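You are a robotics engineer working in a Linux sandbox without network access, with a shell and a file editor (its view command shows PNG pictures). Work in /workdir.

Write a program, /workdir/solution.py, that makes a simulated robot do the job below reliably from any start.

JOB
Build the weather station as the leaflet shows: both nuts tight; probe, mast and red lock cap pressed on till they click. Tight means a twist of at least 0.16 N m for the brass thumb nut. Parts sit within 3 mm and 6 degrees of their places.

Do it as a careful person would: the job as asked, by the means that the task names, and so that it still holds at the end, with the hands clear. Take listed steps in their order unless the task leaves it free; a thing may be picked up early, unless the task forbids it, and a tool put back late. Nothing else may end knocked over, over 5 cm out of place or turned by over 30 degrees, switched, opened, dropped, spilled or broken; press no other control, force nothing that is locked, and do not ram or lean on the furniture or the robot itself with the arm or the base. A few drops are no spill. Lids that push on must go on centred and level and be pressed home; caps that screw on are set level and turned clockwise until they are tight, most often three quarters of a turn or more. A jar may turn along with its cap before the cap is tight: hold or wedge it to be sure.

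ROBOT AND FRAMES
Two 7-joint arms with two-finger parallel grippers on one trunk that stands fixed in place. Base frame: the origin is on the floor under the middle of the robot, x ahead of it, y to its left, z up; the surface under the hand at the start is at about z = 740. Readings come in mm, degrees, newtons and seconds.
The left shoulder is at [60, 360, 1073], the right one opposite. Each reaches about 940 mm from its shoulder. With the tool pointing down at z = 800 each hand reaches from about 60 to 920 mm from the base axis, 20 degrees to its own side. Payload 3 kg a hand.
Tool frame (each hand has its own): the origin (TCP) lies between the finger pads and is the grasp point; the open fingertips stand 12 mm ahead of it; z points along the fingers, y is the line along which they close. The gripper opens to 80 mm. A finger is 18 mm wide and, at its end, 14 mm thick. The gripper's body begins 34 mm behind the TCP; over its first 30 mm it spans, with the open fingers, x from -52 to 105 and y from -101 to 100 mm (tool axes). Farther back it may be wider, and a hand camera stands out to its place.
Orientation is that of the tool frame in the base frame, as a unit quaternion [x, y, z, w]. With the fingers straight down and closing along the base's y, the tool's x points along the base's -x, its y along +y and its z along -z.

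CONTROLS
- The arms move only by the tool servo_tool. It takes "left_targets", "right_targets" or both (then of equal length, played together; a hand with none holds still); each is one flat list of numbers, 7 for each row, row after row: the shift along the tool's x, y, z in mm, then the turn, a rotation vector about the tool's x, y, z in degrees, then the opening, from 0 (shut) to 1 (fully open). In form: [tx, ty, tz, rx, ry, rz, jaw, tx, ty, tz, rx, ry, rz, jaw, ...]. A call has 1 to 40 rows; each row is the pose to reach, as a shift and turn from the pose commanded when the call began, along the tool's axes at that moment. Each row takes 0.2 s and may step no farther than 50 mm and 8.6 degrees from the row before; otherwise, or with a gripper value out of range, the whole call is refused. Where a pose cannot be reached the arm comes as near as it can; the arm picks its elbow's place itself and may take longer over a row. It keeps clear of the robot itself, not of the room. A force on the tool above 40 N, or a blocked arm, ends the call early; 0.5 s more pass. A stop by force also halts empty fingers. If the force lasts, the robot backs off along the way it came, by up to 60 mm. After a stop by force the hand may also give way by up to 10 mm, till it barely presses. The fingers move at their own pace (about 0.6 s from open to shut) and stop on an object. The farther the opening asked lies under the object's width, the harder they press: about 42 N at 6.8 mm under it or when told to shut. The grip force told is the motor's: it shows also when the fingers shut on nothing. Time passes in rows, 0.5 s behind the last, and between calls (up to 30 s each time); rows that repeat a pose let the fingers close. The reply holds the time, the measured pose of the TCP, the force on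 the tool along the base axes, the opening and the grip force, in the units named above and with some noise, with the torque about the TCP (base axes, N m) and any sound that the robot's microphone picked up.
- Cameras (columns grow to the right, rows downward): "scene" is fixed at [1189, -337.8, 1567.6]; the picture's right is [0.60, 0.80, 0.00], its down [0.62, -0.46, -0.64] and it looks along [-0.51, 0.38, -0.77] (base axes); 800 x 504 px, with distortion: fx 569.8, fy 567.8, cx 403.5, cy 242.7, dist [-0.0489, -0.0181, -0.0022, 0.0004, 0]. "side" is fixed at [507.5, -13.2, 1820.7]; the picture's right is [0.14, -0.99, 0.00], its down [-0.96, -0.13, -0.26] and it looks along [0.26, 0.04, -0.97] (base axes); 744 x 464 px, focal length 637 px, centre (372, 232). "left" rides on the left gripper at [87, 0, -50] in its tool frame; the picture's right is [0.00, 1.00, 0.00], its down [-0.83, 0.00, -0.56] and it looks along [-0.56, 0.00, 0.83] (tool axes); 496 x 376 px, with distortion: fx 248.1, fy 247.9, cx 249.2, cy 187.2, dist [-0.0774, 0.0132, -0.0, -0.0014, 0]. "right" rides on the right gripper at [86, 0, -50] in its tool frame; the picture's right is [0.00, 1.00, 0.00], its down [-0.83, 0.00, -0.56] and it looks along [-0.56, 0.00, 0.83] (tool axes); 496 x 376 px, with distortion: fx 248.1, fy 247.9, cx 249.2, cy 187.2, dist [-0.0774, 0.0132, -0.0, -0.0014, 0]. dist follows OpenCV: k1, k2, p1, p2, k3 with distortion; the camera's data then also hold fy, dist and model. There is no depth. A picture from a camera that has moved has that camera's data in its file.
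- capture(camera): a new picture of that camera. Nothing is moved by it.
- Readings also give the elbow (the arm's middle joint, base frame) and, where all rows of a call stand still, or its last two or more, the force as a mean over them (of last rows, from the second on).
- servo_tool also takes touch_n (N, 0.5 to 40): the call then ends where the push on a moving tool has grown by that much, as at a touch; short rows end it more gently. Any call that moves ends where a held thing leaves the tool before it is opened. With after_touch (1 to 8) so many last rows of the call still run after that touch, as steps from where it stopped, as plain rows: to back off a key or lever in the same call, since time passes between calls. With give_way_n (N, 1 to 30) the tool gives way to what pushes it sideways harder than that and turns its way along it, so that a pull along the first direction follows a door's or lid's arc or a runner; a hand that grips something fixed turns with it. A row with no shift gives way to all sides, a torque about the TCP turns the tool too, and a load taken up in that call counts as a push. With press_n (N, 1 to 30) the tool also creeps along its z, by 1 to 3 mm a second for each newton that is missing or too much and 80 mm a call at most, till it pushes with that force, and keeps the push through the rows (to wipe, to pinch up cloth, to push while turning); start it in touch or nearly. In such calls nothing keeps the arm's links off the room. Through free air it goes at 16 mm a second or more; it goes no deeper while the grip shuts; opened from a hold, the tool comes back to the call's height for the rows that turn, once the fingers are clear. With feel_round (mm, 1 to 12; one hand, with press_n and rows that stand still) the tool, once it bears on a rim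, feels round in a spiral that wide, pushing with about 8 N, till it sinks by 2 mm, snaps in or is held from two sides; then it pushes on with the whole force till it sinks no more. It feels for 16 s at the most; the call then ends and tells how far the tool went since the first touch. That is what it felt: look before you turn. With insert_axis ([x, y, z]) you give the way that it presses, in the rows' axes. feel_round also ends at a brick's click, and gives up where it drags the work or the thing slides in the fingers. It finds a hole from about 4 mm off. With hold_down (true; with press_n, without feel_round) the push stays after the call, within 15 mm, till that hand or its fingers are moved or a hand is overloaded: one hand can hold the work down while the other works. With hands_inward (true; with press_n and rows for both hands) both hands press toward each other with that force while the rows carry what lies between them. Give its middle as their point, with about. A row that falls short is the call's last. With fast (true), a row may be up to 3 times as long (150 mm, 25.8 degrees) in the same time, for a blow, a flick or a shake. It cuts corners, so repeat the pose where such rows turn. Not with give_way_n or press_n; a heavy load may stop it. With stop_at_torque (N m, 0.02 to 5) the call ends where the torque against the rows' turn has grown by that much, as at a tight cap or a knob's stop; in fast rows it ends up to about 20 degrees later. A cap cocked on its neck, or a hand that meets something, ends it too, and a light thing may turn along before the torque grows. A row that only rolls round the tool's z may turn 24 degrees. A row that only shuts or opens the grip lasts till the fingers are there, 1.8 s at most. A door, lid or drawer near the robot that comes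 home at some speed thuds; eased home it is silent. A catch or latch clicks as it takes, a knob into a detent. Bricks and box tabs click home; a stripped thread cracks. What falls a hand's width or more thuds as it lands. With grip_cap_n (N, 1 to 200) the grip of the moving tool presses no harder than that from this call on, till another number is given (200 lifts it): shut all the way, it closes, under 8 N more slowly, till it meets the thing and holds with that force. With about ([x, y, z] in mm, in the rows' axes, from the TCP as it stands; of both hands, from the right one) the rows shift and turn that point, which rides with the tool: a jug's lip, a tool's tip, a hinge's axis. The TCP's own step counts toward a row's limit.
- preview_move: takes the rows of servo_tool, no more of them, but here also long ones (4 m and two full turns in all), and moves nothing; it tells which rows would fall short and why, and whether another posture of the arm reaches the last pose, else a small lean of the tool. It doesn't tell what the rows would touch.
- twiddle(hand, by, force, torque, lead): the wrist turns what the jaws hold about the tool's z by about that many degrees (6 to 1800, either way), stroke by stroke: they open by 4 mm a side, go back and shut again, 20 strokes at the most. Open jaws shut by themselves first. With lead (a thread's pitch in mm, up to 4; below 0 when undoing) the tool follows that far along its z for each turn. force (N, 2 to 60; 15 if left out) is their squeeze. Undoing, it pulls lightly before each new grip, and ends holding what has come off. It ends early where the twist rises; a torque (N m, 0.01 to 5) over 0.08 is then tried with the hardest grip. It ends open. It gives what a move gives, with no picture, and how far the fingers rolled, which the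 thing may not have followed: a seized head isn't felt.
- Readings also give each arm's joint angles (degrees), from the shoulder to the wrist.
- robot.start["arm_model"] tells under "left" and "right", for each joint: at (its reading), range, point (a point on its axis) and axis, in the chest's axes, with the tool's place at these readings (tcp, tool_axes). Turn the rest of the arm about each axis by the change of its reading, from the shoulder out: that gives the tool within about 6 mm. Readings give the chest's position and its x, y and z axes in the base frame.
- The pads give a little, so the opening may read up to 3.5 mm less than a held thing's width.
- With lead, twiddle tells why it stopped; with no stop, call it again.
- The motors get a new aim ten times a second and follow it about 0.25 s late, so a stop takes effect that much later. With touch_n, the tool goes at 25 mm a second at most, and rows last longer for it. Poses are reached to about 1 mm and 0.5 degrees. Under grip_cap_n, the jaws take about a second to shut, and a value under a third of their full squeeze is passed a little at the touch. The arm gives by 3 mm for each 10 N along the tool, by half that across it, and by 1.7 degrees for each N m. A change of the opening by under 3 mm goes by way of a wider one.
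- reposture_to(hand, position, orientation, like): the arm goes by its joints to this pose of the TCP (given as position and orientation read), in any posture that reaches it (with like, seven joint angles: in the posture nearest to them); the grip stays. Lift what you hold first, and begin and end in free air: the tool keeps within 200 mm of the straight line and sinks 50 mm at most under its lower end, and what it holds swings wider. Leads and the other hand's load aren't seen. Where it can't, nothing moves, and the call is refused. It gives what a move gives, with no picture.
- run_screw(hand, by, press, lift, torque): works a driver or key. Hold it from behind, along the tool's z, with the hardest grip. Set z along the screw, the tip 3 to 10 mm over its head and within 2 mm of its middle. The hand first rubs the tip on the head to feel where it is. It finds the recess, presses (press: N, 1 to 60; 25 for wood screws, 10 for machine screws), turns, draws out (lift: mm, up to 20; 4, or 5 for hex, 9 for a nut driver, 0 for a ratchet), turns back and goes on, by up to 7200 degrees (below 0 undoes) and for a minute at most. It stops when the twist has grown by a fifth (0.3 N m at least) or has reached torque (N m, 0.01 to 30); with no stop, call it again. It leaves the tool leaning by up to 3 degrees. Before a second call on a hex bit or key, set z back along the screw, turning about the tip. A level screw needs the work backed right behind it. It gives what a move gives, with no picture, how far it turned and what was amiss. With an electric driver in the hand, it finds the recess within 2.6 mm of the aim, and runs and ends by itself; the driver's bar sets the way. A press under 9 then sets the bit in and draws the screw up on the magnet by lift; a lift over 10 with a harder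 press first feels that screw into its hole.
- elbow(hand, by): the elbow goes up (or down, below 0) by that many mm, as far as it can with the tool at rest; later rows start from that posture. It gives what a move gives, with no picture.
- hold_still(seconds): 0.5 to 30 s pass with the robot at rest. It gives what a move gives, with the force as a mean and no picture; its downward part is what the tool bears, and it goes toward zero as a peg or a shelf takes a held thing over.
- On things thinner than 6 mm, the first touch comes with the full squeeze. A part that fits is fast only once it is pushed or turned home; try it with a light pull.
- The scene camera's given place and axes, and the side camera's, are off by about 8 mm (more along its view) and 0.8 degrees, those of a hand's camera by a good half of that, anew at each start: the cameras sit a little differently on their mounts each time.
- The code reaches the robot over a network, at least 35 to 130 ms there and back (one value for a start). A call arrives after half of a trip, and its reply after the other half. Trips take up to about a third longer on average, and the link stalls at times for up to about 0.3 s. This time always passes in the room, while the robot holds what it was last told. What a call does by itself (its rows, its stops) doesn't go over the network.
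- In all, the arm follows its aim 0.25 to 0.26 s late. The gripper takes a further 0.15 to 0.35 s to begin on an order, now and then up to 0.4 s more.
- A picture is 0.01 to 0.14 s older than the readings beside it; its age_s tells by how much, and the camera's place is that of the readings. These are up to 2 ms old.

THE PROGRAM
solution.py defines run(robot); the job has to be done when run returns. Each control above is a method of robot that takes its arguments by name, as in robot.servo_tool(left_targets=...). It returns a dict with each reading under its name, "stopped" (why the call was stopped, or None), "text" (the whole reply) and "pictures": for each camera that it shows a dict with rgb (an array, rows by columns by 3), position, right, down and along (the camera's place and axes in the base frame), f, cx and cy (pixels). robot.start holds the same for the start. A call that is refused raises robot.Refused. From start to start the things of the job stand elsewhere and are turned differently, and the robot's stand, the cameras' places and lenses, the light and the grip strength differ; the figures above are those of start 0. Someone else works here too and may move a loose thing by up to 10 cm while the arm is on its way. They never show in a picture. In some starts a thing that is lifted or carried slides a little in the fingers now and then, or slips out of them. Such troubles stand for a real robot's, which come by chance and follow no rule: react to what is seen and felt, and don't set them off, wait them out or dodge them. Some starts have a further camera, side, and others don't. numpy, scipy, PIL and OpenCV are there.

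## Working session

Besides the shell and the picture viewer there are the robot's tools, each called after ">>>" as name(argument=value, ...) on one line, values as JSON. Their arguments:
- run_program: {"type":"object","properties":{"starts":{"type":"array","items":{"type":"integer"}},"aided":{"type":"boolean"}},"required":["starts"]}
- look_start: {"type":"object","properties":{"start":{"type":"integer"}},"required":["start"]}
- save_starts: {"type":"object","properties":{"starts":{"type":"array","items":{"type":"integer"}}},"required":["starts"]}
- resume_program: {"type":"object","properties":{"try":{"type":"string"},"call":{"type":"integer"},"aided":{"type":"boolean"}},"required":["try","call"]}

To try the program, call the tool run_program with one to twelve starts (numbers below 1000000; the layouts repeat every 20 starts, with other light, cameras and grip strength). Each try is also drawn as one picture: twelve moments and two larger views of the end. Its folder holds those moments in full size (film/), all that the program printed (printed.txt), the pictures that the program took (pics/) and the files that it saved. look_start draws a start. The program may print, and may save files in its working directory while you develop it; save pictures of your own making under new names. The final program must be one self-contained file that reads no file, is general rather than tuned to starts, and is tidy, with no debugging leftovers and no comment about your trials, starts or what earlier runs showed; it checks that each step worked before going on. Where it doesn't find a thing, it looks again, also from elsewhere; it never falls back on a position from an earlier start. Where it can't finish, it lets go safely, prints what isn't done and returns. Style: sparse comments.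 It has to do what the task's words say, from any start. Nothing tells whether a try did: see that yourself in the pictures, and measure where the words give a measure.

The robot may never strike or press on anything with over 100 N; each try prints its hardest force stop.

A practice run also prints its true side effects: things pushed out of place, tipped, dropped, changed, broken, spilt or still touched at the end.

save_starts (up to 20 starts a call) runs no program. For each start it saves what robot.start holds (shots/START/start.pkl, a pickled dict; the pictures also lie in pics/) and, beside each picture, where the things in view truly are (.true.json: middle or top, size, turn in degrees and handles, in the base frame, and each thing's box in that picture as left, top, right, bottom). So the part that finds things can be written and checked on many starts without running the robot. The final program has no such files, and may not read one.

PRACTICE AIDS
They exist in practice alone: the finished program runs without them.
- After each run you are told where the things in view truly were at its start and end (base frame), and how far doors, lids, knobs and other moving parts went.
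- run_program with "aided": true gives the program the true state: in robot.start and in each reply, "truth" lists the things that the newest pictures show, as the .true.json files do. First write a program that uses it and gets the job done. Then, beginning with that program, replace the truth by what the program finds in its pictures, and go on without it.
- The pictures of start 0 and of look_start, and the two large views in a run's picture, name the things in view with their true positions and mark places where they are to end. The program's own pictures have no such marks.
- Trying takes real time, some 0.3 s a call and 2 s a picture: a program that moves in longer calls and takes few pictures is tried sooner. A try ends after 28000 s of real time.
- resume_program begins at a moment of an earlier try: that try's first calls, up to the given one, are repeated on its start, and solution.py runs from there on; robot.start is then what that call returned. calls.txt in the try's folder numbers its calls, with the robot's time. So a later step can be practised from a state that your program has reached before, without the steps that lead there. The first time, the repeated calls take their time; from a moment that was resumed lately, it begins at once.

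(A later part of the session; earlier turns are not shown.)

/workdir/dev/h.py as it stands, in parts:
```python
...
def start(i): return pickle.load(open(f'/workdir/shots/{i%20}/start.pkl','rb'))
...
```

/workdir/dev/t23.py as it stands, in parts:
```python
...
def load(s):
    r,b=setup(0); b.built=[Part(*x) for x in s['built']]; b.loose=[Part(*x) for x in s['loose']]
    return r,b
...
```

```bash
cd /workdir; cat src/g_build.py src/z_dev.py; cat dev/x_slip.py
```

```text
# ---------------------------------------------------------------- the job

LOUVRE_PITCH = 17.0
STACK_BASE = 30.0
THREAD = 6.0        # how far a nut runs down, at 1 mm a turn


def is_seated(part, seat):
    offset = inv(seat) @ part.pose
    return (norm(offset[:3, 3]) < 2.8 and tilt_of(offset) < 7
            and (part.kind not in PERIOD or abs(wrap(yaw_of(offset), PERIOD[part.kind])) < 7))


class Builder(Bench):
    def close_on(self, grasp, part):
        arm = grasp.arm
        arm.grip(0)
        if not -grasp.slack < arm.opening - grasp.width < 2:
            raise Trouble(f'the {part.kind} is not between the fingers')
        hold, planned = inv(arm.pose) @ part.pose, inv(grasp.pose)
        hold[:3, :3], hold[1, 3] = planned[:3, :3], planned[1, 3]
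        arm.load, arm.hold, arm.width = part, hold, arm.opening
        say('hold', hold[:3, 3], 'planned', planned[:3, 3])  # DEV

    def pick(self, grasp, part):
        arm = grasp.arm
        out = way_out(part.pose @ grasp.pose)
        self.make_way_for(arm)
        self.travel(arm, nudged(part.pose @ grasp.pose, 45 * out), min(grasp.width + grasp.spare, 80))
        if not self.track([arm.look()], [part], 9):
            raise Trouble(f'the {part.kind} is not where it was')
        goal = part.pose @ grasp.pose
        if not arm.approach(goal, touch_n=8) and arm.pose[2, 3] > goal[2, 3] + 2:
            raise Trouble(f'the fingers met something above the {part.kind}')
        arm.trim(goal, 1.0)
        self.close_on(grasp, part)
        if not arm.shift(30 * UP, step=10):
            raise Trouble(f'the {part.kind} did not come up')

    def put_down(self, arm, pose):
        self.make_way_for(arm)
        self.travel(arm, nudged(pose, 25 * UP) @ inv(arm.hold))
        self.check_hold(arm, arm.look())
        arm.settle(nudged(pose, 15 * UP) @ inv(arm.hold))
        arm.approach(nudged(pose, -UP) @ inv(arm.hold), step=5, touch_n=3)
        if arm.load.kind in HOLDERS and arm.load.position[2] > pose[2, 3] + 4:
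            arm.feel_in(8)
        arm.let_go()
        arm.shift(45 * UP)

    def resting_place(self, arm, home):
        """Where the load came from, if the hand still fits there, else a free spot."""
        part, room = arm.load, self.room([arm.load])
        grasp = Grasp(arm, inv(arm.hold), arm.width, OPEN_SLIGHTLY + 1)
        poses = [part.pose, tool_pose(part.position, yaw_of(self.board)) @ arm.hold]
        if home is not None:
            if can_work(arm, home @ grasp.pose, 0.5) and room.allows(arm, home @ grasp.pose, arm.width + 3, 0, -0.5):
                return home
            poses.insert(0, home)
        for pose in poses:
            for spot in free_spots(Part(part.kind, pose), grasp, room, range(0, 360, 45)):
                return spot
        raise Stuck(f'there is no room to put the {part.kind} down')

    def free_hands(self, home=None):
        for arm in self.arms:
            if arm.load:
                arm.grip(0)
                self.put_down(arm, self.resting_place(arm, home))
            elif arm.jaw == 0:
                arm.let_go()

    def check_hold(self, arm, view):
        """Measures how the load sits in the fingers: as it was gripped, slid down, or swung about the pads."""
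        part, pads = arm.load, view.tool @ frame((0, 0, PAD), (90, 0, 0))
        closing = pads[:3, 2]
        sight, down = unit(across(part.middle - view.eye, closing)), unit(across(-UP, closing))
        swing = np.r_[np.radians(np.cross(closing, part.position - pads[:3, 3])), closing]
        slides, swings = np.arange(0, 10, 0.5), np.arange(-60, 61)
        lopsided = abs(np.cross(part.middle - pads[:3, 3], closing)[2]) > 10
        trials = []
        for doubt, way, shifts, turns in ((0, np.cross(closing, sight), np.arange(-1.5, 2, 0.5), (0,)),
                                          (0.03, down, (-0.4, 0, 0.4), swings) if lopsided else (0.04, down, slides, (0,)),
                                          (0.14, down, slides, range(-24, 25, 2))):
            part.pose = view.tool @ arm.hold
            hunt([view], [part], box(shifts, (-0.5, 0, 0.5), (0,)) @ [way, closing, UP], yaws=turns, pivot=pads)
            body = Body([part], [*np.c_[[sight * 0.3, way, closing * 0.4], np.zeros((3, 3))], swing * (len(turns) > 1)])
            fit([view], [body])
            score = likeness([view], [part], by_colour=False) or 0
            trials.append((score - doubt, nudged(part.pose, -0.3 * body.travel[0] * sight)))   # range is not measured
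        score, pose = max(trials, key=lambda trial: trial[0])
        say('check_hold', [round(t[0], 2) for t in trials], (inv(view.tool) @ pose - arm.hold)[:3, 3], turn_of(inv(view.tool) @ pose @ inv(arm.hold)))  # DEV
        if score > 0.2:
            arm.hold = inv(view.tool) @ pose
        part.pose = view.tool @ arm.hold

    def pass_on(self, plan, part):
        giver, taker = plan.take.arm, plan.put.arm
        self.travel(giver, plan.meeting @ plan.take.pose)
        self.check_hold(giver, giver.look())
        stand_off = part.pose @ plan.put.pose @ at(z=-STAND_OFF)
        self.travel(taker, stand_off, plan.put.width + OPEN_WIDE)
        view, fingers = taker.look(), hand_parts(giver.pose, giver.opening)[1:]
        hunt([view], [part], lattice(4) @ view.pose[:3, :3].T, fingers)
        fit([view], [Body([part], FREE * [1, 1, 1, 1.5, 1.5, 1.5])], fingers)
        say('passing', likeness([view], [part], fingers), (inv(giver.pose @ giver.hold) @ part.pose)[:3, 3], turn_of(inv(giver.pose @ giver.hold) @ part.pose))  # DEV
        goal = part.pose @ plan.put.pose
        try:
            if not taker.approach(goal, touch_n=6):
                raise Trouble('the hands did not meet as planned')
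            taker.trim(goal, 1.0)
            self.close_on(plan.put, part)
        except Trouble:
            taker.grip(plan.put.width + OPEN_WIDE)
            taker.move(stand_off)
            raise
        giver.load = None
        giver.grip(plan.take.width + OPEN_WIDE)
        giver.move(giver.aim @ at(z=-STAND_OFF), step=20)
        self.make_way_for(taker)

    def lower(self, arm, seat):
        """Lets the load down on the seat, feeling for the way in where it catches; True once it is home."""
        part = arm.load
        clicking = part.kind in CLICKING

        def height():
            say('height', round(part.position[2] - seat[2, 3], 1), 'off', part.position[:2] - seat[:2, 3], arm.clicked)  # DEV
            return part.position[2] - seat[2, 3]

        arm.clicked = False
        for _ in range(4):
            arm.shift((-0.5 - height()) * UP, step=5, touch_n=4)
            if height() > 1.5:
                arm.feel_in(20 if clicking else 8)
            if height() < 1.5 or arm.clicked:
                break
        if clicking and height() < 3.5:
            for force in (20, 28):
                if not arm.clicked:
                    arm.push(force)
            if not arm.clicked:
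                arm.clicked = not arm.shift(6 * UP, step=2, touch_n=3)      # unheard, but it holds against a pull
        return arm.clicked and height() < 6 if clicking else height() < 1.5

    def insert(self, plan, seat, entry):
        """Brings the load over seat() and fits it; entry is the height at which the two first meet."""
        arm, part = plan.put.arm, plan.put.arm.load

        def over(height):
            return nudged(levelled(seat()), height * UP)

        for attempt in range(4):
            self.travel(arm, arm.drawn_in(over(entry + 22) @ inv(arm.hold)))
            view = arm.look()
            self.check_hold(arm, view)
            if not self.track_station([view], steady=not attempt):
                self.find_station(arm)
                continue
            first, last = (over(height) @ inv(arm.hold) for height in (entry + 3, plan.release))
            if not (arm.reaches(first) and self.room([part]).allows(arm, last, arm.opening, -1, -1)):
                break
            arm.settle(first)
            if self.lower(arm, over(plan.release)):
                dragged = across(part.position - seat()[:3, 3], UP)
                for other in self.built if norm(dragged) > 4 else ():
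                    other.pose = nudged(other.pose, dragged)
                return
            if not arm.shift((over(entry + 15)[2, 3] - part.position[2]) * UP, step=5, touch_n=8):
                arm.let_go()        # jammed; pulling harder would take the station apart
                arm.shift(45 * UP)
                break
            if attempt == 1:
                self.find_station(arm)
        raise Trouble(f'the {part.kind} does not go on')

    def square_rotor(self, arm):
        """Turns the rotor, by the cup just fitted, back in line with the foot."""
        rotor = [part for part in self.built if part.kind in ROTOR]
        axis, error = at(*rotor[0].position), wrap(yaw_of(arm.load.pose) - yaw_of(self.built[0].pose), 120)
        turns = [axis @ at(yaw=-error * s) @ inv(axis) for s in np.linspace(0, 1, int(abs(error) / 4) + 2)[1:]]
        room = self.room([arm.load, *rotor])
        if abs(error) > 3 and all(arm.reaches(turn @ arm.aim) and room.allows(arm, turn @ arm.aim, 20, 3) for turn in turns):
            arm.follow([turn @ arm.aim for turn in turns + turns[-1:]])
            for part in rotor:
                part.pose = turns[-1] @ part.pose

    def confirm(self, arm, part, seat):
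        """Whether a picture shows the part, just let go, sitting on seat()."""
        arm.shift(50 * UP, step=20, pause=2)
        views = [arm.look()]
        for _ in range(2):
            part.pose = seat()
            self.track_station(views, added=[part])
            things = self.things([part])
            fit(views, [Body([part], np.diag([1, 1, 0.7, 1, 1, 2 * (part.kind in PERIOD)]))], things)
            score = likeness(views, [part], things) or 0
            say('placed', part.kind, round(score, 2), (inv(seat()) @ part.pose)[:3, 3], round(tilt_of(part.pose), 1), round(yaw_of(inv(seat()) @ part.pose), 1))  # DEV
            if score > 0.65 * SURE[part.kind] and is_seated(part, seat()):
                return True
            if len(views) == 1:
                views = self.views_of(part.middle, 150, arm)
        return False

    def choose(self, kind, seats, whim):
        """The nearest part of the kind that there is a plan for, else a plan to move one out of its corner."""
        parts = sorted((part for part in self.loose if part.kind == kind),
                       key=lambda part: (tilt_of(part.pose) > 20, norm((part.position - seats[0][:3, 3])[:2])))
        planners = [Planner(self.arms, part, seats, self.room(), self.room([part]), whim) for part in parts]
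        for planner, method in itertools.product(planners, (Planner.plan, Planner.aside)):
            say('\n=== plan', kind, planner.part.position, round(tilt_of(planner.part.pose)), method.__name__)  # DEV
            plan = method(planner)
            if plan:
                return planner.part, plan
        raise Stuck(f'there is no way to grip the {kind}')

    def mount(self, kind, base, places, entry):
        """Fits a part of the kind on one of the places of base, picking up after any mishap; returns the part."""
        def seats():
            return [base.pose @ place for place in places]

        def seat():
            return base.pose @ chosen

        part = home = None
        self.left.clicked = self.right.clicked = False
        for failures in range(10):
            try:
                if part:
                    self.free_hands(home)
                    self.search(part, home, seats, entry, 0.27 if failures < 3 else 0.5)
                    fast = kind not in CLICKING or self.left.clicked or self.right.clicked
                    if fast and any(is_seated(part, pose) for pose in seats()):
                        break
                part, plan = self.choose(kind, [levelled(pose) for pose in seats()], failures)
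                home, chosen = part.pose, levelled(inv(base.pose) @ plan.place)
                self.pick(plan.take, part)
                if not plan.put:
                    home = plan.place
                    self.put_down(plan.take.arm, home)
                    continue
                if plan.meeting is not None:
                    self.pass_on(plan, part)
                self.insert(plan, seat, entry)
                if kind == 'cup':
                    self.square_rotor(plan.put.arm)
                plan.put.arm.let_go()
                if self.confirm(plan.put.arm, part, seat):
                    break
                if kind in CLICKING:        # the click vouches for it where the pictures do not
                    part.pose = seat()
                    break
            except Trouble as trouble:
                print('Trying again:', trouble)
                say('TROUBLE', trouble)  # DEV
        else:
            raise Stuck(f'the {kind} could not be fitted')
        if kind != 'cup':
            part.pose = levelled(part.pose)
        self.loose.remove(part)
        self.built.append(part)
        return part

    def tighten(self, nut):
        """Runs the nut down with a light grip, then turns it with a hard one until it resists well over 0.16 N m."""
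        arm = self.left
        down = self.last('roof').position[2] + 12

        def stroke_start():
            pose = tool_pose(nut.position + (GRIPS['nut'][0].pose[2, 3] + PAD) * UP)
            return pose @ at(yaw=-120 - arm.twist(pose))

        self.make_way_for(arm)
        self.travel(arm, nudged(stroke_start(), 45 * UP), 30)
        if not self.track_station([arm.look()]):
            raise Trouble('the station is not where it was')
        running, torque, stops = True, 0.25, 0
        for stroke in range(30):
            if not arm.approach(stroke_start(), **({} if stroke else {'touch_n': 6})):
                raise Trouble('the fingers did not get round the nut')
            arm.grip(19 if running else 0)
            if not 18 < arm.opening < 24:
                raise Trouble('the nut is not between the fingers')
            if running:
                running = arm.roll(238, stop_at_torque=0.1, give_way_n=1.5)
            elif not arm.roll(50, 2, stop_at_torque=torque):
                stops += 'torque' in arm.stopped
            else:       # the fingers slid before they reached the torque, or the nut is not down yet
                torque, running = max(torque - 0.03, 0.175), abs(arm.moment[2]) < 0.06
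            turned = arm.twist(arm.pose) + 120
            say('stroke', stroke, turned, running, torque, stops)  # DEV
            shift = (arm.pose[:3, 3] - nut.position) * [0.4, 0.4, 0]
            for part in self.built:
                part.pose = nudged(part.pose, shift)
            nut.pose = at_height(nut.pose, max(nut.position[2] - turned / 360, down))
            arm.grip(30)
            if stops == 2:
                break
            arm.roll(-120 - arm.twist(arm.aim))
        else:
            raise Stuck('a nut does not come tight')
        rod = at(min(RODS, key=lambda x: norm(moved(self.built[0].pose, np.array([x, 0, 0])) - nut.position)))
        if not self.confirm(arm, nut, lambda: at_height(self.built[0].pose @ rod, down)):
            raise Trouble('a nut is not down on the roof')

    def draw_foot_near(self):
        """Slides the foot towards the robot, so that a hand pointing straight down reaches both rods."""
        arm, foot = self.left, self.built[0]
        grasp, far_rod = tool_pose((-SPAN, 0, ROD_TOP - 22), 90), tool_pose((SPAN, 0, ROD_TOP), 90)
        self.make_way_for(arm)
        self.travel(arm, nudged(foot.pose @ grasp, 55 * UP), 30)
        if not self.track_station([arm.look()]):
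            raise Trouble('the foot is not where it was')
        room, distance = self.room([foot]), 0
        while (arm.stretch(at(-distance) @ foot.pose @ far_rod) > (660 if distance < 30 else 700 if distance < 42 else 712)
               and room.for_part(foot, at(-distance, 0, 9) @ foot.pose) > 8):
            distance += 2
        if not arm.approach(foot.pose @ grasp, touch_n=8):
            raise Trouble('the fingers met something above the foot')
        arm.grip(0)
        arm.shift(10 * UP, step=4)
        arm.shift((-distance, 0, 0), step=8)
        arm.shift(-10 * UP, step=3, pause=2)
        arm.grip(30)
        foot.pose = nudged(foot.pose, (-distance, 0, 0))
        arm.shift(55 * UP, step=20, pause=3)
        if not self.track([arm.look()], self.built, 10):
            self.find_station(arm)

    def persist(self, step, *arguments):
        for tries_left in (2, 1, 0):
            try:
                return step(*arguments)
            except Trouble as trouble:
                if not tries_left:
                    raise
                print('Trying again:', trouble)
                say('TROUBLE', trouble)  # DEV
                self.free_hands()
                if self.built:
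                    self.find_station(self.left)

    def build(self):
        """Does the job, and yields the name of each step once it is done."""
        self.persist(self.survey)
        self.persist(self.draw_foot_near)
        foot = self.built[0]
        self.mount('probe', foot, [at(z=28)], 12)
        yield 'probe'
        for i, kind in enumerate(['plate'] * 5 + ['roof']):
            height = STACK_BASE + i * LOUVRE_PITCH
            self.mount(kind, foot, [at(z=height)], ROD_TOP - height)
            yield kind
        for x in RODS:
            self.persist(self.tighten, self.mount('nut', foot, [at(x, 0, height + 12 + THREAD)], 6))
            yield 'nut'
        mast = self.mount('mast', self.last('roof'), [at(z=12)], 10)
        yield 'mast'
        self.mount('bearing', mast, [at(z=41.5)], 28.5)
        yield 'bearing'
        hub = self.mount('hub', mast, [at(z=48.5, yaw=yaw_of(foot.pose) - yaw_of(mast.pose))], 21.5)
        yield 'hub'
        sockets = [at(yaw=angle) @ at(SOCKET_RADIUS, 0, 12) for angle in THIRDS]
        while sockets:
            sockets.sort(key=lambda socket: (hub.pose @ socket)[:2, 3] @ (0.3, -1))     # the right hand's side last
            cup = self.mount('cup', hub, sockets, 10)
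            sockets = [socket for socket in sockets if apart(hub.pose @ socket, cup.pose) > 60]
            yield 'cup'
        self.mount('cap', hub, [at(z=12.5)], 9)
        yield 'cap'

    def stand_clear(self):
        for step in [self.free_hands] * 2 + [functools.partial(self.travel, arm, arm.rest) for arm in self.arms]:
            try:
                step()
            except (Trouble, Stuck) as trouble:
                print('While standing clear:', trouble)


def run(robot):
    builder = Builder(robot)
    to_do = collections.Counter(COUNT) - collections.Counter(['foot'])
    try:
        for kind in builder.build():
            to_do[kind] -= 1
            say('DONE', kind)  # DEV
    except (Trouble, Stuck) as trouble:
        print('Stopped:', trouble)
    builder.stand_clear()
    left = ', '.join(f'{count} x {kind}' for kind, count in to_do.items() if count)
    print(f'Not done: {left}' if left else 'The weather station is built.')


# DEVBLOCK
np.set_printoptions(precision=2, suppress=True, linewidth=250)
LOG = []
def out(*a):
    if not BUILDER or not hasattr(BUILDER[0].left.robot, 'capture'): return print(*a)
    if not LOG: LOG.append(open('log.txt', 'w'))
    print(*a, file=LOG[0], flush=True)
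def say(*a): out(*[(f'{x:.2f}' if isinstance(x, float) else str(x)).replace('np.float64', '').replace('array', '') for x in a])
def log(arm, tag, goal, n, options):
    r = arm.reply
    extra = [l for l in r['text'].split('\n') if not l.startswith(('left_', 'right_', 'chest', 'time_s', 'left joints', 'right joints'))]
    extra = [e.split(';')[0].replace('the force on the tool changed by as much as was asked', 'TOUCH').replace('stopped in row ', '#').replace('it sank and bears again, or is held from two sides', 'SANK').replace('the %s tool went since the first touch' % arm.side, 'went').replace(' (%s hand)' % arm.side, '') if tag != 'twiddle' else e for e in extra]
    extra = [e for e in extra if not e.startswith("stops so far")]
    extra = [e for e in extra if not e.startswith(('held still', 'the force is'))]
    o = ' '.join(f'{k[:5]}={v}' for k, v in options.items() if k != 'insert_axis')
    f1 = lambda v: '[' + ' '.join(f'{x:.1f}' for x in v) + ']'
    out(f"  {r['time_s']:.1f} {arm.side[0]} {n} {o} {f1(arm.pose[:3, 3])} e{f1(arm.pose[:3, 3] - goal[:3, 3])} r{norm(turn_of(inv(goal) @ arm.pose)):.1f} F{f1(arm.force)} Mz{arm.moment[2]:.2f} op{arm.opening} el{arm.elbow[1]:.0f}", 'q' + ','.join(f'{x:.0f}' for x in r.get(arm.side + '_joint angles', [])), *extra)
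KEPT = []
def keep(arm, view, drift, reply):
    KEPT.append(1)
    say('  pic', len(KEPT), arm.side, 'drift', drift)
    if BUILDER:
        import pickle
        b = BUILDER[0]
        pickle.dump(dict(truth=reply.get('truth'), side=arm.side, fix=arm.camera.fix, mount=arm.camera.mount, grey=arm.camera.grey, opening=arm.opening, mat=b.mat, board=b.board, back=b.back, given=view.given, built=[(p.kind, p.pose) for p in b.built], loose=[(p.kind, p.pose) for p in b.loose], holders=[([k for k in HOLDERS if HOLDERS[k] is p.shape][0], p.pose) for p in b.holders if p.kind == 'holder'], load=arm.load and (arm.load.kind, arm.hold)), open(f'state{len(KEPT):03d}.pkl', 'wb'))
BUILDER = []
_init = Builder.__init__
def _init2(self, robot):
    _init(self, robot); BUILDER.append(self)
Builder.__init__ = _init2

ODDS = {'probe': 0.5, 'plate': 0.12, 'roof': 0.25, 'nut': 0.3, 'mast': 0.5, 'bearing': 0.4, 'hub': 0.3, 'cup': 0.3, 'cap': 0.6}
_follow, _close_on = Arm.follow, Builder.close_on
def _close2(self, grasp, part):
    _close_on(self, grasp, part)
    if not hasattr(self, 'rng'):
        self.rng = np.random.default_rng(int(abs(self.left.robot.start['left_position'][0]) * 10 + abs(self.left.robot.start['right_position'][1]) * 1000)); self.dropped = set()
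    grasp.arm.drop_in = None
    if self.rng.uniform() < ODDS[part.kind] and id(part) not in self.dropped:
        grasp.arm.drop_in = int(self.rng.integers(3, 26)); self.dropped.add(id(part))
def _follow2(self, poses, jaw=None, **options):
    if self.load and getattr(self, 'drop_in', None) is not None and not options and jaw is None and poses:
        k = self.drop_in
        if k < len(poses) + 1:
            self.drop_in = None
            poses = (poses + poses[-1:] * 4)[:k + 3]
            rows = []
            for i, pose in enumerate(poses):
                r = inv(self.aim) @ pose
                rows += [*r[:3, 3], *turn_of(r), 0 if i < k - 1 else min(1, (self.width + 9) / 80)]
            kind = self.load.kind
            self.call('servo_tool', **{self.side + '_targets': rows}); self.aim = poses[-1]
            say('DROP', kind, poses[k][:3, 3])
            self.call('hold_still', seconds=0.5)
            return _follow(self, [self.aim] * 6, 0)
        self.drop_in -= len(poses)
    return _follow(self, poses, jaw, **options)
Arm.follow, Builder.close_on = _follow2, _close2
ODDS = {'probe': 0.8, 'plate': 0.08, 'roof': 0.15, 'nut': 0.35, 'mast': 0.7, 'bearing': 0.5, 'hub': 0.35, 'cup': 0.45, 'cap': 0.8}
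_mount, _tighten = Builder.mount, Builder.tighten
def _mount2(self, kind, base, places, entry):
    try:
        return _mount(self, kind, base, places, entry)
    except Stuck as e:
        print('SKIP', e); say('SKIP', e)
        if kind not in ('probe', 'nut', 'cup', 'cap'): raise
        self.stand_clear()
        for p in [p for p in self.loose if p.kind == kind and id(p) in self.dropped]: self.loose.remove(p); self.holders.append(Part('junk', p.pose, p.shape))
        ghost = Part(kind, base.pose @ places[0]); ghost.ghost = True
        return ghost
Builder.mount = _mount2
Builder.tighten = lambda self, nut: None if hasattr(nut, 'ghost') else _tighten(self, nut)
```

View /workdir/start0/pics/000_scene.png

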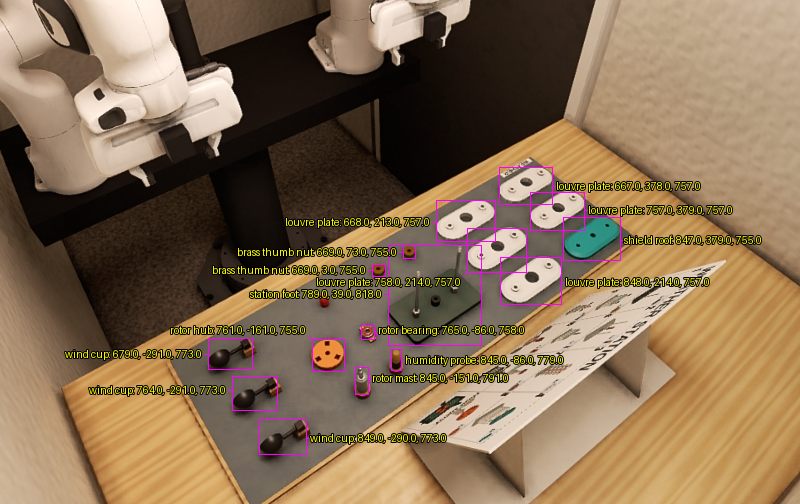

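```bash
cd /workdir; ls -d runs/025_*; for d in runs/025_*; do echo == $d; grep -n "leant\|lean on\|blocked" $d/log.txt | head -4 | cut -c1-260; done; python3 - <<'E'
import pickle,glob
f=sorted(glob.glob('/workdir/shots/*/start.pkl'))[0]
s=pickle.load(open(f,'rb')); print(f); 
import pprint; pprint.pprint(s['arm_model'],width=200); print({k:v for k,v in s.items() if k not in('pictures','arm_model','text')})
E
```

```text
runs/025_start0
runs/025_start11
runs/025_start3
runs/025_start4
runs/025_start6
runs/025_start7
runs/025_start8
runs/025_start9
== runs/025_start0
84:  97.7 r 8  [701.6 -139.3 842.7] e[5.2 -0.4 0.3] r6.1 F[0.7 0.5 -0.3] Mz0.01 op50.8 el-431 q-26,50,43,103,20,34,-71 the right forearm leant on something, up to 41 N hardest press of base, trunk or arm so far: 32 N #8: the arm was blocked (forearm on somethi
127:  179.5 r 8  [652.3 -128.2 871.4] e[12.3 -8.2 -6.9] r19.2 F[-0.1 0.8 -0.1] Mz-0.03 op50.6 el-435 q-26,45,37,109,66,55,-130 the right forearm leant on something, up to 24 N hardest press of base, trunk or arm so far: 32 N #6: the arm was blocked (forearm on
129:  180.7 r 3  [652.3 -128.2 871.4] e[0.0 0.0 0.0] r0.0 F[0.0 0.2 0.1] Mz0.02 op50.6 el-435 q-26,45,37,109,66,55,-130 the right forearm leant on something, up to 14 N hardest press of base, trunk or arm so far: 32 N
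130:  182.3 r 0 elbow=0.19 [652.1 -129.0 869.8] e[-0.2 -0.8 -1.6] r0.2 F[0.2 0.2 -0.3] Mz0.00 op50.6 el-388 q-12,40,21,108,76,64,-133 right hand out of reach, approached as far as the arm can: row 1 the right forearm leant on something, up to 14 N hardest pres
== runs/025_start11
== runs/025_start3
== runs/025_start4
== runs/025_start6
959:  1152.2 r 8  [629.2 -184.3 822.8] e[3.9 2.9 -6.9] r4.2 F[0.2 0.0 -0.2] Mz-0.01 op33.0 el-428 q-28,38,42,122,47,21,-185 the right forearm leant on something, up to 47 N #8: the arm was blocked (forearm on something outside)
1052:  1265.4 r 8  [645.4 -182.7 818.6] e[20.0 4.6 -11.9] r24.8 F[-0.7 -0.2 0.4] Mz-0.01 op32.4 el-436 q-29,42,42,120,12,20,-136 the right forearm leant on something, up to 57 N #6: the arm was blocked (forearm on something outside)
1054:  1266.5 r 3  [645.4 -182.1 819.3] e[0.0 0.6 0.7] r0.3 F[0.0 0.3 -0.4] Mz-0.02 op32.4 el-437 q-30,42,43,120,12,20,-136 the right forearm leant on something, up to 18 N
1055:  1268.1 r 0 elbow=0.12 [646.2 -183.7 819.6] e[0.8 -1.0 1.0] r0.2 F[1.2 -0.1 -0.8] Mz-0.01 op32.3 el-357 q-6,34,20,117,44,28,-157 right hand out of reach, approached as far as the arm can: row 1 the right forearm leant on something, up to 18 N
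== runs/025_start7
1219:  1529.5 r 8  [751.9 -246.8 833.6] e[10.8 -55.2 -37.0] r26.8 F[0.9 0.2 -1.5] Mz0.02 op34.3 el-432 q-21,50,26,91,41,49,10 the right forearm leant on something, up to 24 N #4: the arm was blocked (forearm on something outside)
1221:  1530.7 r 3  [751.4 -246.1 833.8] e[-0.5 0.7 0.2] r0.2 F[0.4 -0.3 -0.1] Mz0.01 op34.3 el-432 q-21,50,26,91,41,49,9 the right forearm leant on something, up to 12 N
1222:  1531.8 r 0 elbow=0.15 [752.2 -247.7 834.3] e[0.3 -0.9 0.7] r0.2 F[0.3 -0.6 1.0] Mz0.00 op34.3 el-406 q-14,48,17,90,49,53,6 right hand out of reach, approached as far as the arm can: row 1 the right forearm leant on something, up to 12 N
1303:  1637.7 r 8  [721.7 -227.3 874.0] e[16.3 -42.7 -20.9] r20.4 F[0.4 0.1 -0.9] Mz0.00 op34.1 el-422 q-18,46,19,94,59,65,-4 the right forearm leant on something, up to 38 N hardest press of base, trunk or arm so far: 37 N #6: the arm was blocked (forearm on 
== runs/025_start8
== runs/025_start9
3149:  2951.7 r 3  [683.8 -123.3 854.7] e[-1.7 16.6 5.6] r9.6 F[-0.2 0.1 -0.2] Mz-0.01 op34.3 el-428 q-21,52,29,109,-76,-22,11 the right forearm leant on something, up to 83 N hardest press of base, trunk or arm so far: 57 N #3: the arm was blocked
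3253:  3082.6 r 3  [682.3 -117.5 857.2] e[-3.6 23.4 7.4] r11.2 F[-0.6 0.3 0.2] Mz-0.03 op34.4 el-431 q-23,53,32,110,-74,-20,5 the right forearm leant on something, up to 148 N hardest press of base, trunk or arm so far: 98 N #3: the arm was blocked
3255:  3083.7 r 3  [682.4 -117.8 857.0] e[0.1 -0.3 -0.2] r0.2 F[0.1 -0.1 -0.3] Mz-0.03 op34.4 el-433 q-23,53,32,110,-74,-21,5 the right forearm leant on something, up to 21 N hardest press of base, trunk or arm so far: 98 N
3256:  3085.2 r 0 elbow=0.41 [683.0 -118.7 856.4] e[0.7 -1.2 -0.8] r0.0 F[0.9 -0.1 -0.4] Mz-0.02 op34.4 el-371 q-5,48,12,106,-76,-32,19 right hand out of reach, approached as far as the arm can: row 1 the right forearm leant on something, up to 10 N hardest pr
/workdir/shots/0/start.pkl
{'left': {'at': [8.18, -18.66, 7.45, 147.76, 3.07, 50.8, 13.31],
          'axis': [[0.0, 0.0, -1.0], [0.1423, 0.9898, 0.0], [0.3168, -0.0456, -0.9474], [0.2628, 0.964, 0.0415], [-0.7541, 0.1784, 0.632], [0.2301, 0.9732, 0.0], [-0.0001, 0.0, 1.0]],
          'point': [[60.0, 360.0, 0.0], [60.0, 360.0, 0.0], [-40.1, 374.4, 299.4], [35.1, 352.8, 325.6], [374.3, 268.0, 146.7], [374.3, 268.0, 146.7], [460.0, 247.7, 39.7]],
          'range': [[-164.0, 164.0], [-99.0, 99.0], [-164.0, 164.0], [6.0, 174.0], [-164.0, 164.0], [-33.0, 179.0], [-209.0, 119.0]],
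          'slides': [False, False, False, False, False, False, False],
          'tcp': [460.0, 247.7, -60.3],
          'tool_axes': [[-1.0, 0.0, -0.0001], [0.0, 1.0, 0.0], [0.0001, 0.0, -1.0]]},
 'right': {'at': [9.84, -8.28, 5.3, 131.78, 0.91, 56.46, 14.58],
           'axis': [[0.0, 0.0, 1.0], [-0.1709, 0.9853, 0.0], [-0.1418, -0.0246, 0.9896], [-0.2601, 0.9655, -0.0133], [0.8067, 0.2098, -0.5525], [-0.2516, 0.9678, 0.0], [0.0001, 0.0, -1.0]],
           'point': [[60.0, -360.0, 0.0], [60.0, -360.0, 0.0], [15.2, -367.8, 312.7], [94.0, -346.4, 324.5], [447.5, -253.1, 181.1], [447.5, -253.1, 181.1], [532.7, -230.9, 74.1]],
           'range': [[-164.0, 164.0], [-99.0, 99.0], [-164.0, 164.0], [6.0, 174.0], [-164.0, 164.0], [-33.0, 179.0], [-209.0, 119.0]],
           'slides': [False, False, False, False, False, False, False],
           'tcp': [532.7, -230.9, -25.9],
           'tool_axes': [[-1.0, 0.0, -0.0001], [0.0, 1.0, 0.0], [0.0001, 0.0, -1.0]]}}
{'stopped': None, 'time_s': 0.0, 'left_position': [460.0, 247.7, 1012.7], 'left_orientation': [0.0, 1.0, 0.0, 0.0], 'left_ft_force': [-0.2, 0.4, -0.9], 'left_moment': [-0.03, 0.02, -0.01], 'left_opening': 80.0, 'left_grip_force': 0.0, 'left_joint angles': [8.2, -18.7, 7.5, 147.8, 3.1, 50.8, 13.3], 'left_elbow': [35.6, 352.2, 1397.0], 'right_position': [532.7, -230.8, 1047.0], 'right_orientation': [0.0, 1.0, 0.0, 0.0], 'right_ft_force': [0.2, 0.1, -0.3], 'right_moment': [-0.05, 0.01, -0.01], 'right_opening': 80.0, 'right_grip_force': 0.0, 'right_joint angles': [9.8, -8.3, 5.3, 131.8, 0.9, 56.5, 14.6], 'right_elbow': [94.2, -347.9, 1397.6], 'chest position': [-0.1, 0.1, 1073.1], 'chest axes': [[1.0, 0.0, 0.0], [0.0, 1.0, 0.0], [0.0, 0.0, 1.0]]}
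```

```bash
cd /workdir; sed -n 935,975p runs/025_start6/log.txt | grep -v "^  pic" | cut -c1-210; echo; grep -n "^handover" runs/025_*/log.txt | cut -c1-170 | head -40
```

```text
height -0.20 off [-1.14  0.72] False
  1125.9 r 3  [769.9 58.8 952.6] e[-0.1 -0.1 0.0] r0.2 F[1.6 0.6 2.4] Mz-0.04 op11.4 el-222 q22,55,15,56,-14,58,7
  1127.2 r 3  [770.0 59.4 951.8] e[0.0 0.5 -0.8] r0.3 F[0.0 -0.4 1.2] Mz0.00 op19.2 el-225 q22,55,15,56,-14,58,7
  1129.0 r 5  [770.0 58.4 1002.4] e[0.0 -0.5 -0.2] r0.3 F[-0.6 0.1 -0.7] Mz0.00 op19.2 el-222 q23,53,15,52,-14,64,7
track foot 14 [(0.41), (0.41)] [-0.23  0.39  0.  ] 0.20
track hub 3 [(0.42), (0.43)] [-0.28  0.27  0.  ] 0.00
rotor 0.53 [757.54  51.16 921.5 ] [ 0.31  5.01 57.08] 119.50
placed cup 0.50 [0.73 0.26 0.14] 5.50 0.10
DONE cup

=== plan cup [ 683.74 -210.75  754.15] 90 plan
handover right cost 64.34 gap 10.52 at [ 654.13 -186.8   838.05] [ 0.17  0.79 -0.59] [-0.23 -0.57 -0.79]
  1136.3 r 8  [718.3 -179.9 962.9] e[-1.5 -1.5 -1.0] r0.1 F[0.5 0.4 -0.8] Mz0.01 op51.2 el-314 q6,37,15,81,-15,74,-26
  1138.3 r 7  [720.3 -180.2 808.7] e[0.5 -1.8 -0.3] r0.2 F[0.0 0.1 0.0] Mz0.00 op51.2 el-307 q7,49,12,83,-18,60,-23
track cup 1 [(0.29), (0.29)] [-0.56 -0.33  0.  ] -0.00
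  1141.1 r 3 touch=8 [720.0 -178.2 764.5] e[0.9 -0.2 0.4] r0.2 F[0.1 0.4 -0.6] Mz-0.01 op51.2 el-302 q8,54,11,81,-19,57,-23
  1142.0 r 2  [718.4 -178.5 763.7] e[-0.1 -0.1 0.0] r0.2 F[0.6 -0.5 0.1] Mz0.05 op51.2 el-303 q8,54,11,81,-19,57,-23
  1143.6 r 3  [718.5 -178.6 763.7] e[-0.0 -0.2 0.0] r0.2 F[0.6 0.3 0.3] Mz0.03 op33.0 el-303 q8,54,11,81,-19,57,-23
hold [44.58  7.   19.13] planned [44.9  7.  19.6]
  1145.0 r 4  [719.0 -177.4 793.8] e[0.5 1.0 0.1] r0.2 F[-0.6 0.0 0.5] Mz0.01 op33.0 el-305 q8,51,12,82,-18,59,-23
  1147.5 r 8  [672.1 -182.0 817.8] e[0.2 0.8 0.1] r0.2 F[0.4 -0.1 -0.7] Mz-0.02 op33.0 el-415 q-23,44,38,109,-15,33,-81
  1149.1 r 0 elbow=0.05 [672.5 -182.0 816.9] e[0.6 0.8 -0.8] r0.2 F[0.1 0.5 -0.4] Mz0.00 op33.0 el-322 q6,36,8,109,22,34,-105 right hand out of reach, approached as far as the arm can: row 1
  1152.2 r 8  [629.2 -184.3 822.8] e[3.9 2.9 -6.9] r4.2 F[0.2 0.0 -0.2] Mz-0.01 op33.0 el-428 q-28,38,42,122,47,21,-185 the right forearm leant on something, up to 47 N #8: the arm was blocked (forearm on somet
TROUBLE the right hand was stopped on its way
  1153.4 r 3  [629.2 -184.3 822.7] e[0.0 0.0 -0.1] r0.0 F[-0.3 -0.2 -0.4] Mz-0.02 op33.0 el-431 q-28,38,42,122,47,21,-185
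  1154.7 r 0 elbow=0.17 [629.3 -184.1 823.0] e[0.1 0.2 0.2] r0.0 F[0.4 0.3 1.1] Mz-0.01 op33.0 el-380 q-13,33,26,120,62,29,-193 right hand out of reach, approached as far as the arm can: row 1
  1156.9 r 8  [677.4 -182.3 823.9] e[-0.0 -1.0 1.1] r0.2 F[-0.1 1.3 -0.4] Mz-0.02 op33.0 el-290 q18,36,-4,107,28,38,-102
  1159.1 r 8  [718.7 -178.4 823.4] e[-0.9 0.3 0.6] r0.3 F[0.5 -0.5 -1.0] Mz0.01 op33.0 el-214 q36,50,-25,83,14,61,-41
  1160.2 r 0 elbow=0.23 [718.7 -178.8 823.4] e[-0.9 -0.1 0.6] r0.3 F[-0.5 1.6 0.3] Mz-0.04 op33.0 el-238 q30,48,-16,84,7,60,-37 right hand out of reach, approached as far as the arm can: row 1
  1161.7 r 5  [718.9 -177.1 789.4] e[-0.7 1.6 0.8] r0.3 F[-0.1 0.8 -0.1] Mz0.04 op33.0 el-235 q29,52,-16,83,7,57,-37
check_hold [(0.41), (0.4), (0.29)] [-0.54 -0.37 -0.68] [-0.  0.  0.]
  1163.3 r 2  [719.3 -178.5 778.8] e[0.2 1.0 1.1] r0.3 F[0.6 -0.6 -0.3] Mz0.02 op33.0 el-236 q29,53,-15,82,7,56,-37
  1164.2 r 2  [718.8 -178.9 778.3] e[0.0 1.0 0.6] r0.3 F[-0.2 0.9 0.4] Mz-0.01 op33.0 el-236 q29,53,-15,82,7,56,-37
  1165.9 r 5 touch=3 [719.3 -179.4 763.5] e[0.4 0.2 1.8] r0.3 F[0.3 0.4 0.4] Mz0.01 op33.0 el-232 q28,55,-15,82,8,55,-37 #5: TOUCH
  1167.5 r 3  [718.9 -179.8 763.6] e[0.0 -0.2 0.0] r0.3 F[-1.0 -0.5 0.0] Mz0.01 op41.1 el-232 q28,54,-15,82,8,55,-37
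  1168.5 r 2  [717.4 -179.3 807.5] e[-1.5 0.3 -1.1] r0.3 F[-0.6 -0.7 0.0] Mz0.01 op41.1 el-240 q29,49,-16,84,6,58,-37
  1171.4 r 8  [714.6 -199.7 882.8] e[0.9 -1.1 0.5] r0.5 F[-0.1 0.0 1.1] Mz-0.01 op80.0 el-265 q25,37,-12,93,0,55,-61
  1173.0 r 5  [711.6 -214.1 882.7] e[1.3 -1.2 0.4] r0.4 F[-0.2 1.1 0.0] Mz-0.01 op80.0 el-279 q24,34,-11,98,-2,49,-79

runs/025_start4/log.txt:426:handover left cost 57.12 gap 23.95 at [ 689.98 -130.24  927.98] [ 0.2  -0.97 -0.14] [-0.    1.    0.08]
runs/025_start4/log.txt:504:handover left cost 62.24 gap 23.95 at [ 689.98 -130.24  927.98] [ 0.2  -0.97 -0.14] [-0.    1.    0.08]
runs/025_start4/log.txt:590:handover right cost 55.89 gap 23.87 at [689.85 129.76 897.98] [ 0.13  0.98 -0.15] [ 0.18 -0.98  0.09]
runs/025_start4/log.txt:732:handover left cost 60.89 gap 27.05 at [ 689.98 -130.24  927.98] [ 0.2  -0.97 -0.14] [-0.    1.    0.08]
runs/025_start4/log.txt:811:handover left cost 49.89 gap 24.88 at [ 689.98 -130.24  927.98] [ 0.2  -0.97 -0.14] [-0.    1.    0.08]
runs/025_start4/log.txt:892:handover left cost 50.50 gap 24.88 at [ 689.98 -130.24  927.98] [ 0.2  -0.97 -0.14] [-0.    1.    0.08]
runs/025_start4/log.txt:979:handover left cost 58.98 gap 23.32 at [654.85 129.74 897.98] [-0.11 -0.99  0.03] [ 0.22  0.98 -0.03]
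runs/025_start4/log.txt:1950:handover right cost 42.45 gap 26.68 at [ 655.01 -200.26  987.98] [-0.08  0.18 -0.98] [ 0.06 -0.99 -0.1 ]
runs/025_start4/log.txt:2081:handover right cost 34.88 gap 12.22 at [654.85 129.74 957.98] [ 0.04  0.11 -0.99] [ 0.13 -0.99  0.  ]
runs/025_start4/log.txt:2224:handover right cost 41.06 gap 13.72 at [654.85 129.74 957.98] [ 0.04  0.11 -0.99] [ 0.13 -0.99  0.  ]
runs/025_start6/log.txt:947:handover right cost 64.34 gap 10.52 at [ 654.13 -186.8   838.05] [ 0.17  0.79 -0.59] [-0.23 -0.57 -0.79]
runs/025_start6/log.txt:1040:handover right cost 68.02 gap 10.52 at [ 654.13 -186.8   838.05] [ 0.17  0.79 -0.59] [-0.23 -0.57 -0.79]
runs/025_start6/log.txt:1130:handover right cost 72.85 gap 10.52 at [ 654.13 -186.8   838.05] [ 0.17  0.79 -0.59] [-0.23 -0.57 -0.79]
runs/025_start6/log.txt:1747:handover right cost 66.67 gap 10.52 at [ 654.13 -186.8   838.05] [ 0.17  0.79 -0.59] [-0.23 -0.57 -0.79]
runs/025_start6/log.txt:2336:handover right cost 66.14 gap 10.52 at [ 654.13 -186.8   838.05] [ 0.17  0.79 -0.59] [-0.23 -0.57 -0.79]
runs/025_start6/log.txt:2894:handover right cost 57.08 gap 25.15 at [ 654.95 -116.81  868.05] [ 0.02  0.09 -1.  ] [ 0.23 -0.97 -0.08]
runs/025_start6/log.txt:3442:handover right cost 77.11 gap 25.15 at [ 654.95 -116.81  868.05] [ 0.02  0.09 -1.  ] [ 0.23 -0.97 -0.08]
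runs/025_start7/log.txt:1129:handover right cost 57.68 gap 11.91 at [ 654.84 -130.32  868.94] [ 0.23  0.94 -0.26] [ 0.02 -0.29 -0.96]
runs/025_start7/log.txt:1210:handover right cost 42.88 gap 13.31 at [ 689.84 -130.33  898.94] [ 0.1   0.99 -0.1 ] [ 0.03 -0.14 -0.99]
runs/025_start7/log.txt:1294:handover right cost 47.05 gap 18.97 at [ 654.84 -130.32  898.94] [ 0.04  1.   -0.02] [-0.01 -0.14 -0.99]
runs/025_start7/log.txt:1896:handover right cost 46.67 gap 30.00 at [ 654.82 -200.32  958.94] [-0.08  0.18 -0.98] [ 0.17 -0.98 -0.09]
runs/025_start7/log.txt:2367:handover right cost 45.83 gap 13.31 at [ 689.84 -130.33  898.94] [ 0.1   0.99 -0.1 ] [ 0.03 -0.14 -0.99]
runs/025_start7/log.txt:2921:handover right cost 43.49 gap 16.93 at [ 689.84 -130.33  898.94] [ 0.1   0.99 -0.1 ] [ 0.13 -0.17 -0.98]
runs/025_start7/log.txt:3515:handover right cost 48.72 gap 24.65 at [ 689.84 -130.33  898.94] [0.2  0.98 0.01] [ 0.01 -0.18 -0.98]
runs/025_start7/log.txt:4078:handover right cost 49.83 gap 18.97 at [ 654.84 -130.32  898.94] [ 0.04  1.   -0.02] [-0.01 -0.14 -0.99]
runs/025_start7/log.txt:4491:handover right cost 44.15 gap 24.65 at [ 689.84 -130.33  898.94] [0.2  0.98 0.01] [ 0.01 -0.18 -0.98]
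runs/025_start7/log.txt:4934:handover right cost 64.39 gap 14.67 at [654.85 -50.32 928.94] [0.2  0.98 0.01] [-0.06 -0.1  -0.99]
runs/025_start9/log.txt:3133:handover right cost 49.27 gap 26.25 at [ 654.9  -130.38  899.37] [0.2  0.98 0.01] [ 0.01 -0.18 -0.98]
runs/025_start9/log.txt:3235:handover right cost 51.51 gap 26.25 at [ 654.9  -130.38  899.37] [0.2  0.98 0.01] [ 0.01 -0.18 -0.98]
runs/025_start9/log.txt:3341:handover right cost 53.43 gap 26.25 at [ 654.9  -130.38  899.37] [0.2  0.98 0.01] [ 0.01 -0.18 -0.98]
runs/025_start9/log.txt:3911:handover right cost 56.48 gap 15.04 at [654.91 -50.38 929.37] [0.2  0.98 0.01] [-0.06 -0.1  -0.99]
runs/025_start9/log.txt:4489:handover right cost 52.84 gap 26.15 at [ 654.9  -130.38  899.37] [0.2  0.98 0.01] [ 0.01 -0.18 -0.98]
runs/025_start9/log.txt:5100:handover right cost 57.67 gap 26.15 at [ 654.9  -130.38  899.37] [0.2  0.98 0.01] [ 0.01 -0.18 -0.98]
runs/025_start9/log.txt:5661:handover right cost 61.84 gap 28.87 at [ 654.9  -130.38  899.37] [-0.01  1.    0.05] [ 0.01 -0.18 -0.98]
```

```bash
cd /workdir; for s in 0 3 4 6 7 8 9 11; do echo "== $s"; grep "^DROP\|^TROUBLE\|^SKIP\|^DONE c\|^DONE m\|^aside\|^handover" runs/025_start$s/log.txt | cut -c1-60 | sed 's/ cost.*//; s/TROUBLE/T/' | uniq -c | awk '{$1=($1>1?$1"x":""); printf "%s;", $0}' | cut -c1-1500; echo; done
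```

```text
== 0
2x T the right hand was stopped on its way;

== 3
 DROP probe [826.12 -63.16 868.26];2x T the probe slipped out of the fingers; T the nut slipped out of the fingers; DROP nut [670.17 3. 841.39]; T the nut slipped out of the fingers; DONE mast; DROP bearing [755.92 -59.64 918.77]; T the bearing slipped out of the fingers; SKIP there is no way to grip the bearing;

== 4
 DROP probe [829.49 -71.7 866.55]; T the probe slipped out of the fingers; T the plate slipped out of the fingers; DROP plate [754.46 41.88 924.1 ]; T the plate slipped out of the fingers; handover left; aside left 59.29 [640.99 214.32 769.12]; T the plate is not where it was; handover left; aside left 60.78 [641.81 214.31 770.31]; handover right; DROP roof [761.44 66.74 925.57]; T the roof slipped out of the fingers; handover left; aside left 63.28 [772.28 265.29 763.03]; T the roof is not where it was; handover left; aside left 62.88 [771.78 264.78 760.15]; T the roof is not between the fingers; handover left; aside left 59.61 [771.78 264.79 760.08]; handover left; DROP nut [754.77 82.49 923.7 ]; T the nut slipped out of the fingers; SKIP there is no way to grip the nut; DROP mast [793.05 -50.07 942.59]; T the mast slipped out of the fingers; DONE mast; DROP hub [ 754.27 -101.41 877.19]; T the hub slipped out of the fingers;2x DONE cup; T the cup is not between the fingers; DROP cup [723.39 -87.22 858.41]; T the cup slipped out of the fingers; handover right; DONE cup; DROP cap [753.34 41.59 993.6 ]; T the cap slipped out of the fingers; handover right; aside right 24.84 [ 663.41 -172.17 755.52]; T the cap is not between the fingers; aside right 26.80 [ 662.4 -172.24 755.52]; T the cap slipped out of the fingers; handover right; DONE cap;

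== 6
 DROP probe [800.02 -16.35 890.91]; T the probe slipped out of the fingers; SKIP there is no way to grip the probe; DROP nut [758.45 94.26 926.16]; T the nut slipped out of the fingers; DONE mast; DROP cup [746.47 -94.67 920.73]; T the cup slipped out of the fingers;2x DONE cup; handover right; T the right hand was stopped on its way; handover right; T the right hand was stopped on its way; handover right; T the right hand was stopped on its way; handover right; aside right 34.10 [ 657.67 -365.86 754.85]; handover right; aside right 33.99 [ 634.08 -363.4 754.69]; handover right; aside right 33.98 [ 638.78 -376.72 755.39]; handover right; DONE cup; DONE cap;

== 7
 DROP nut [664.68 5.07 854.54]; T the nut slipped out of the fingers; DONE mast; DROP bearing [760.05 -85.74 839.19]; T the bearing slipped out of the fingers; DONE cup; DROP cup [ 825.92 -203.92 814.41]; T the cup slipped out of the fingers; T the cup does not go on; DONE cup; handover right; aside right 35.25 [ 757.84 -333.61 758.85]; handover right; T the right hand was stopped on its way; handover right; T the right hand was stopped on its way; handover right; T the left hand was stopped on its way; handover right; T the right hand was stopped on its way; handover right; T the right hand was stopped on its way; handover right; T the right hand was stopped on its way; handover right; T the right hand was stopped on its way; handover right; aside left 35.50 [657.32 314.4 755.36]; handover right; T the right hand was stopped on its way; SKIP the cup could not be fitted; DONE cup; T the left hand was stopped on its way; DROP cap [671.23 -96.79 901.77]; T the cap slipped out of the fingers; DONE cap;

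== 8
 DROP probe [756.7 54.87 849.5 ]; T the probe slipped out of the fingers; aside right 26.08 [ 646.09 -155.11 756.23]; T the probe is not between the fingers; T the probe does not go on; T the plate slipped out of the fingers;2x T the roof slipped out of the fingers; DROP nut [667.84 20.7 817.07]; T the nut slipped out of the fingers; DROP mast [ 834.98 -126.47 858.38]; T the mast slipped out of the fingers; DONE mast; DROP bearing [760.3 -55.55 919.85]; T the bearing slipped out of the fingers; SKIP there is no way to grip the bearing;

== 9
 DROP probe [836.64 -83.86 832.25]; T the probe slipped out of the fingers; T the plate is not where it was; DROP mast [768.11 17.07 955.45]; T the mast slipped out of the fingers; aside right 7.70 [669.65 -14.16 759.59]; T the fingers met something above the mast; aside right 7.63 [669.69 -13.84 759.59]; T the fingers met something above the mast; aside right 7.67 [ 610.14 -181.76 759.59]; T the fingers met something above the mast; aside right 7.13 [610.12 -6.94 759.59]; DONE mast; DROP bearing [758.49 -85.16 824.97]; T the bearing slipped out of the fingers; DROP cup [ 748.7 -116.53 848.84]; T the cup slipped out of the fingers; DROP cup [711.93 -72.37 908.72]; T the cup slipped out of the fingers; DONE cup; handover right; T the right hand was stopped on its way; handover right; T the right hand was stopped on its way; handover right; T the right hand was stopped on its way; handover right; T the right hand was stopped on its way; handover right; T the right hand was stopped on its way; handover right; T the right hand was stopped on its way; handover right;4x T the right hand was stopped on its way; SKIP the cup could not be fitted; DONE cup; SKIP there is no way to grip the cup; DONE cup;10x T the right hand was stopped on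 its way; SKIP the cap could not be fitted; DONE cap;

== 11
 DROP probe [833.29 -94.84 857.04]; T the probe slipped out of the fingers; aside right 27.52 [ 632.27 -208.72 763.62]; T the probe is not between the fingers; aside right 25.12 [ 638.14 -209.19 756.89]; T the nut is not where it was; DROP nut [707.97 -51.17 853.6 ]; T the nut slipped out of the fingers; DROP mast [799.21 -67.65 908.24]; T the mast slipped out of the fingers; DONE mast;3x DONE cup; DROP cap [ 728.07 -5.3 1000.72]; T the cap slipped out of the fingers; SKIP a cap is lost; DONE cap;
```

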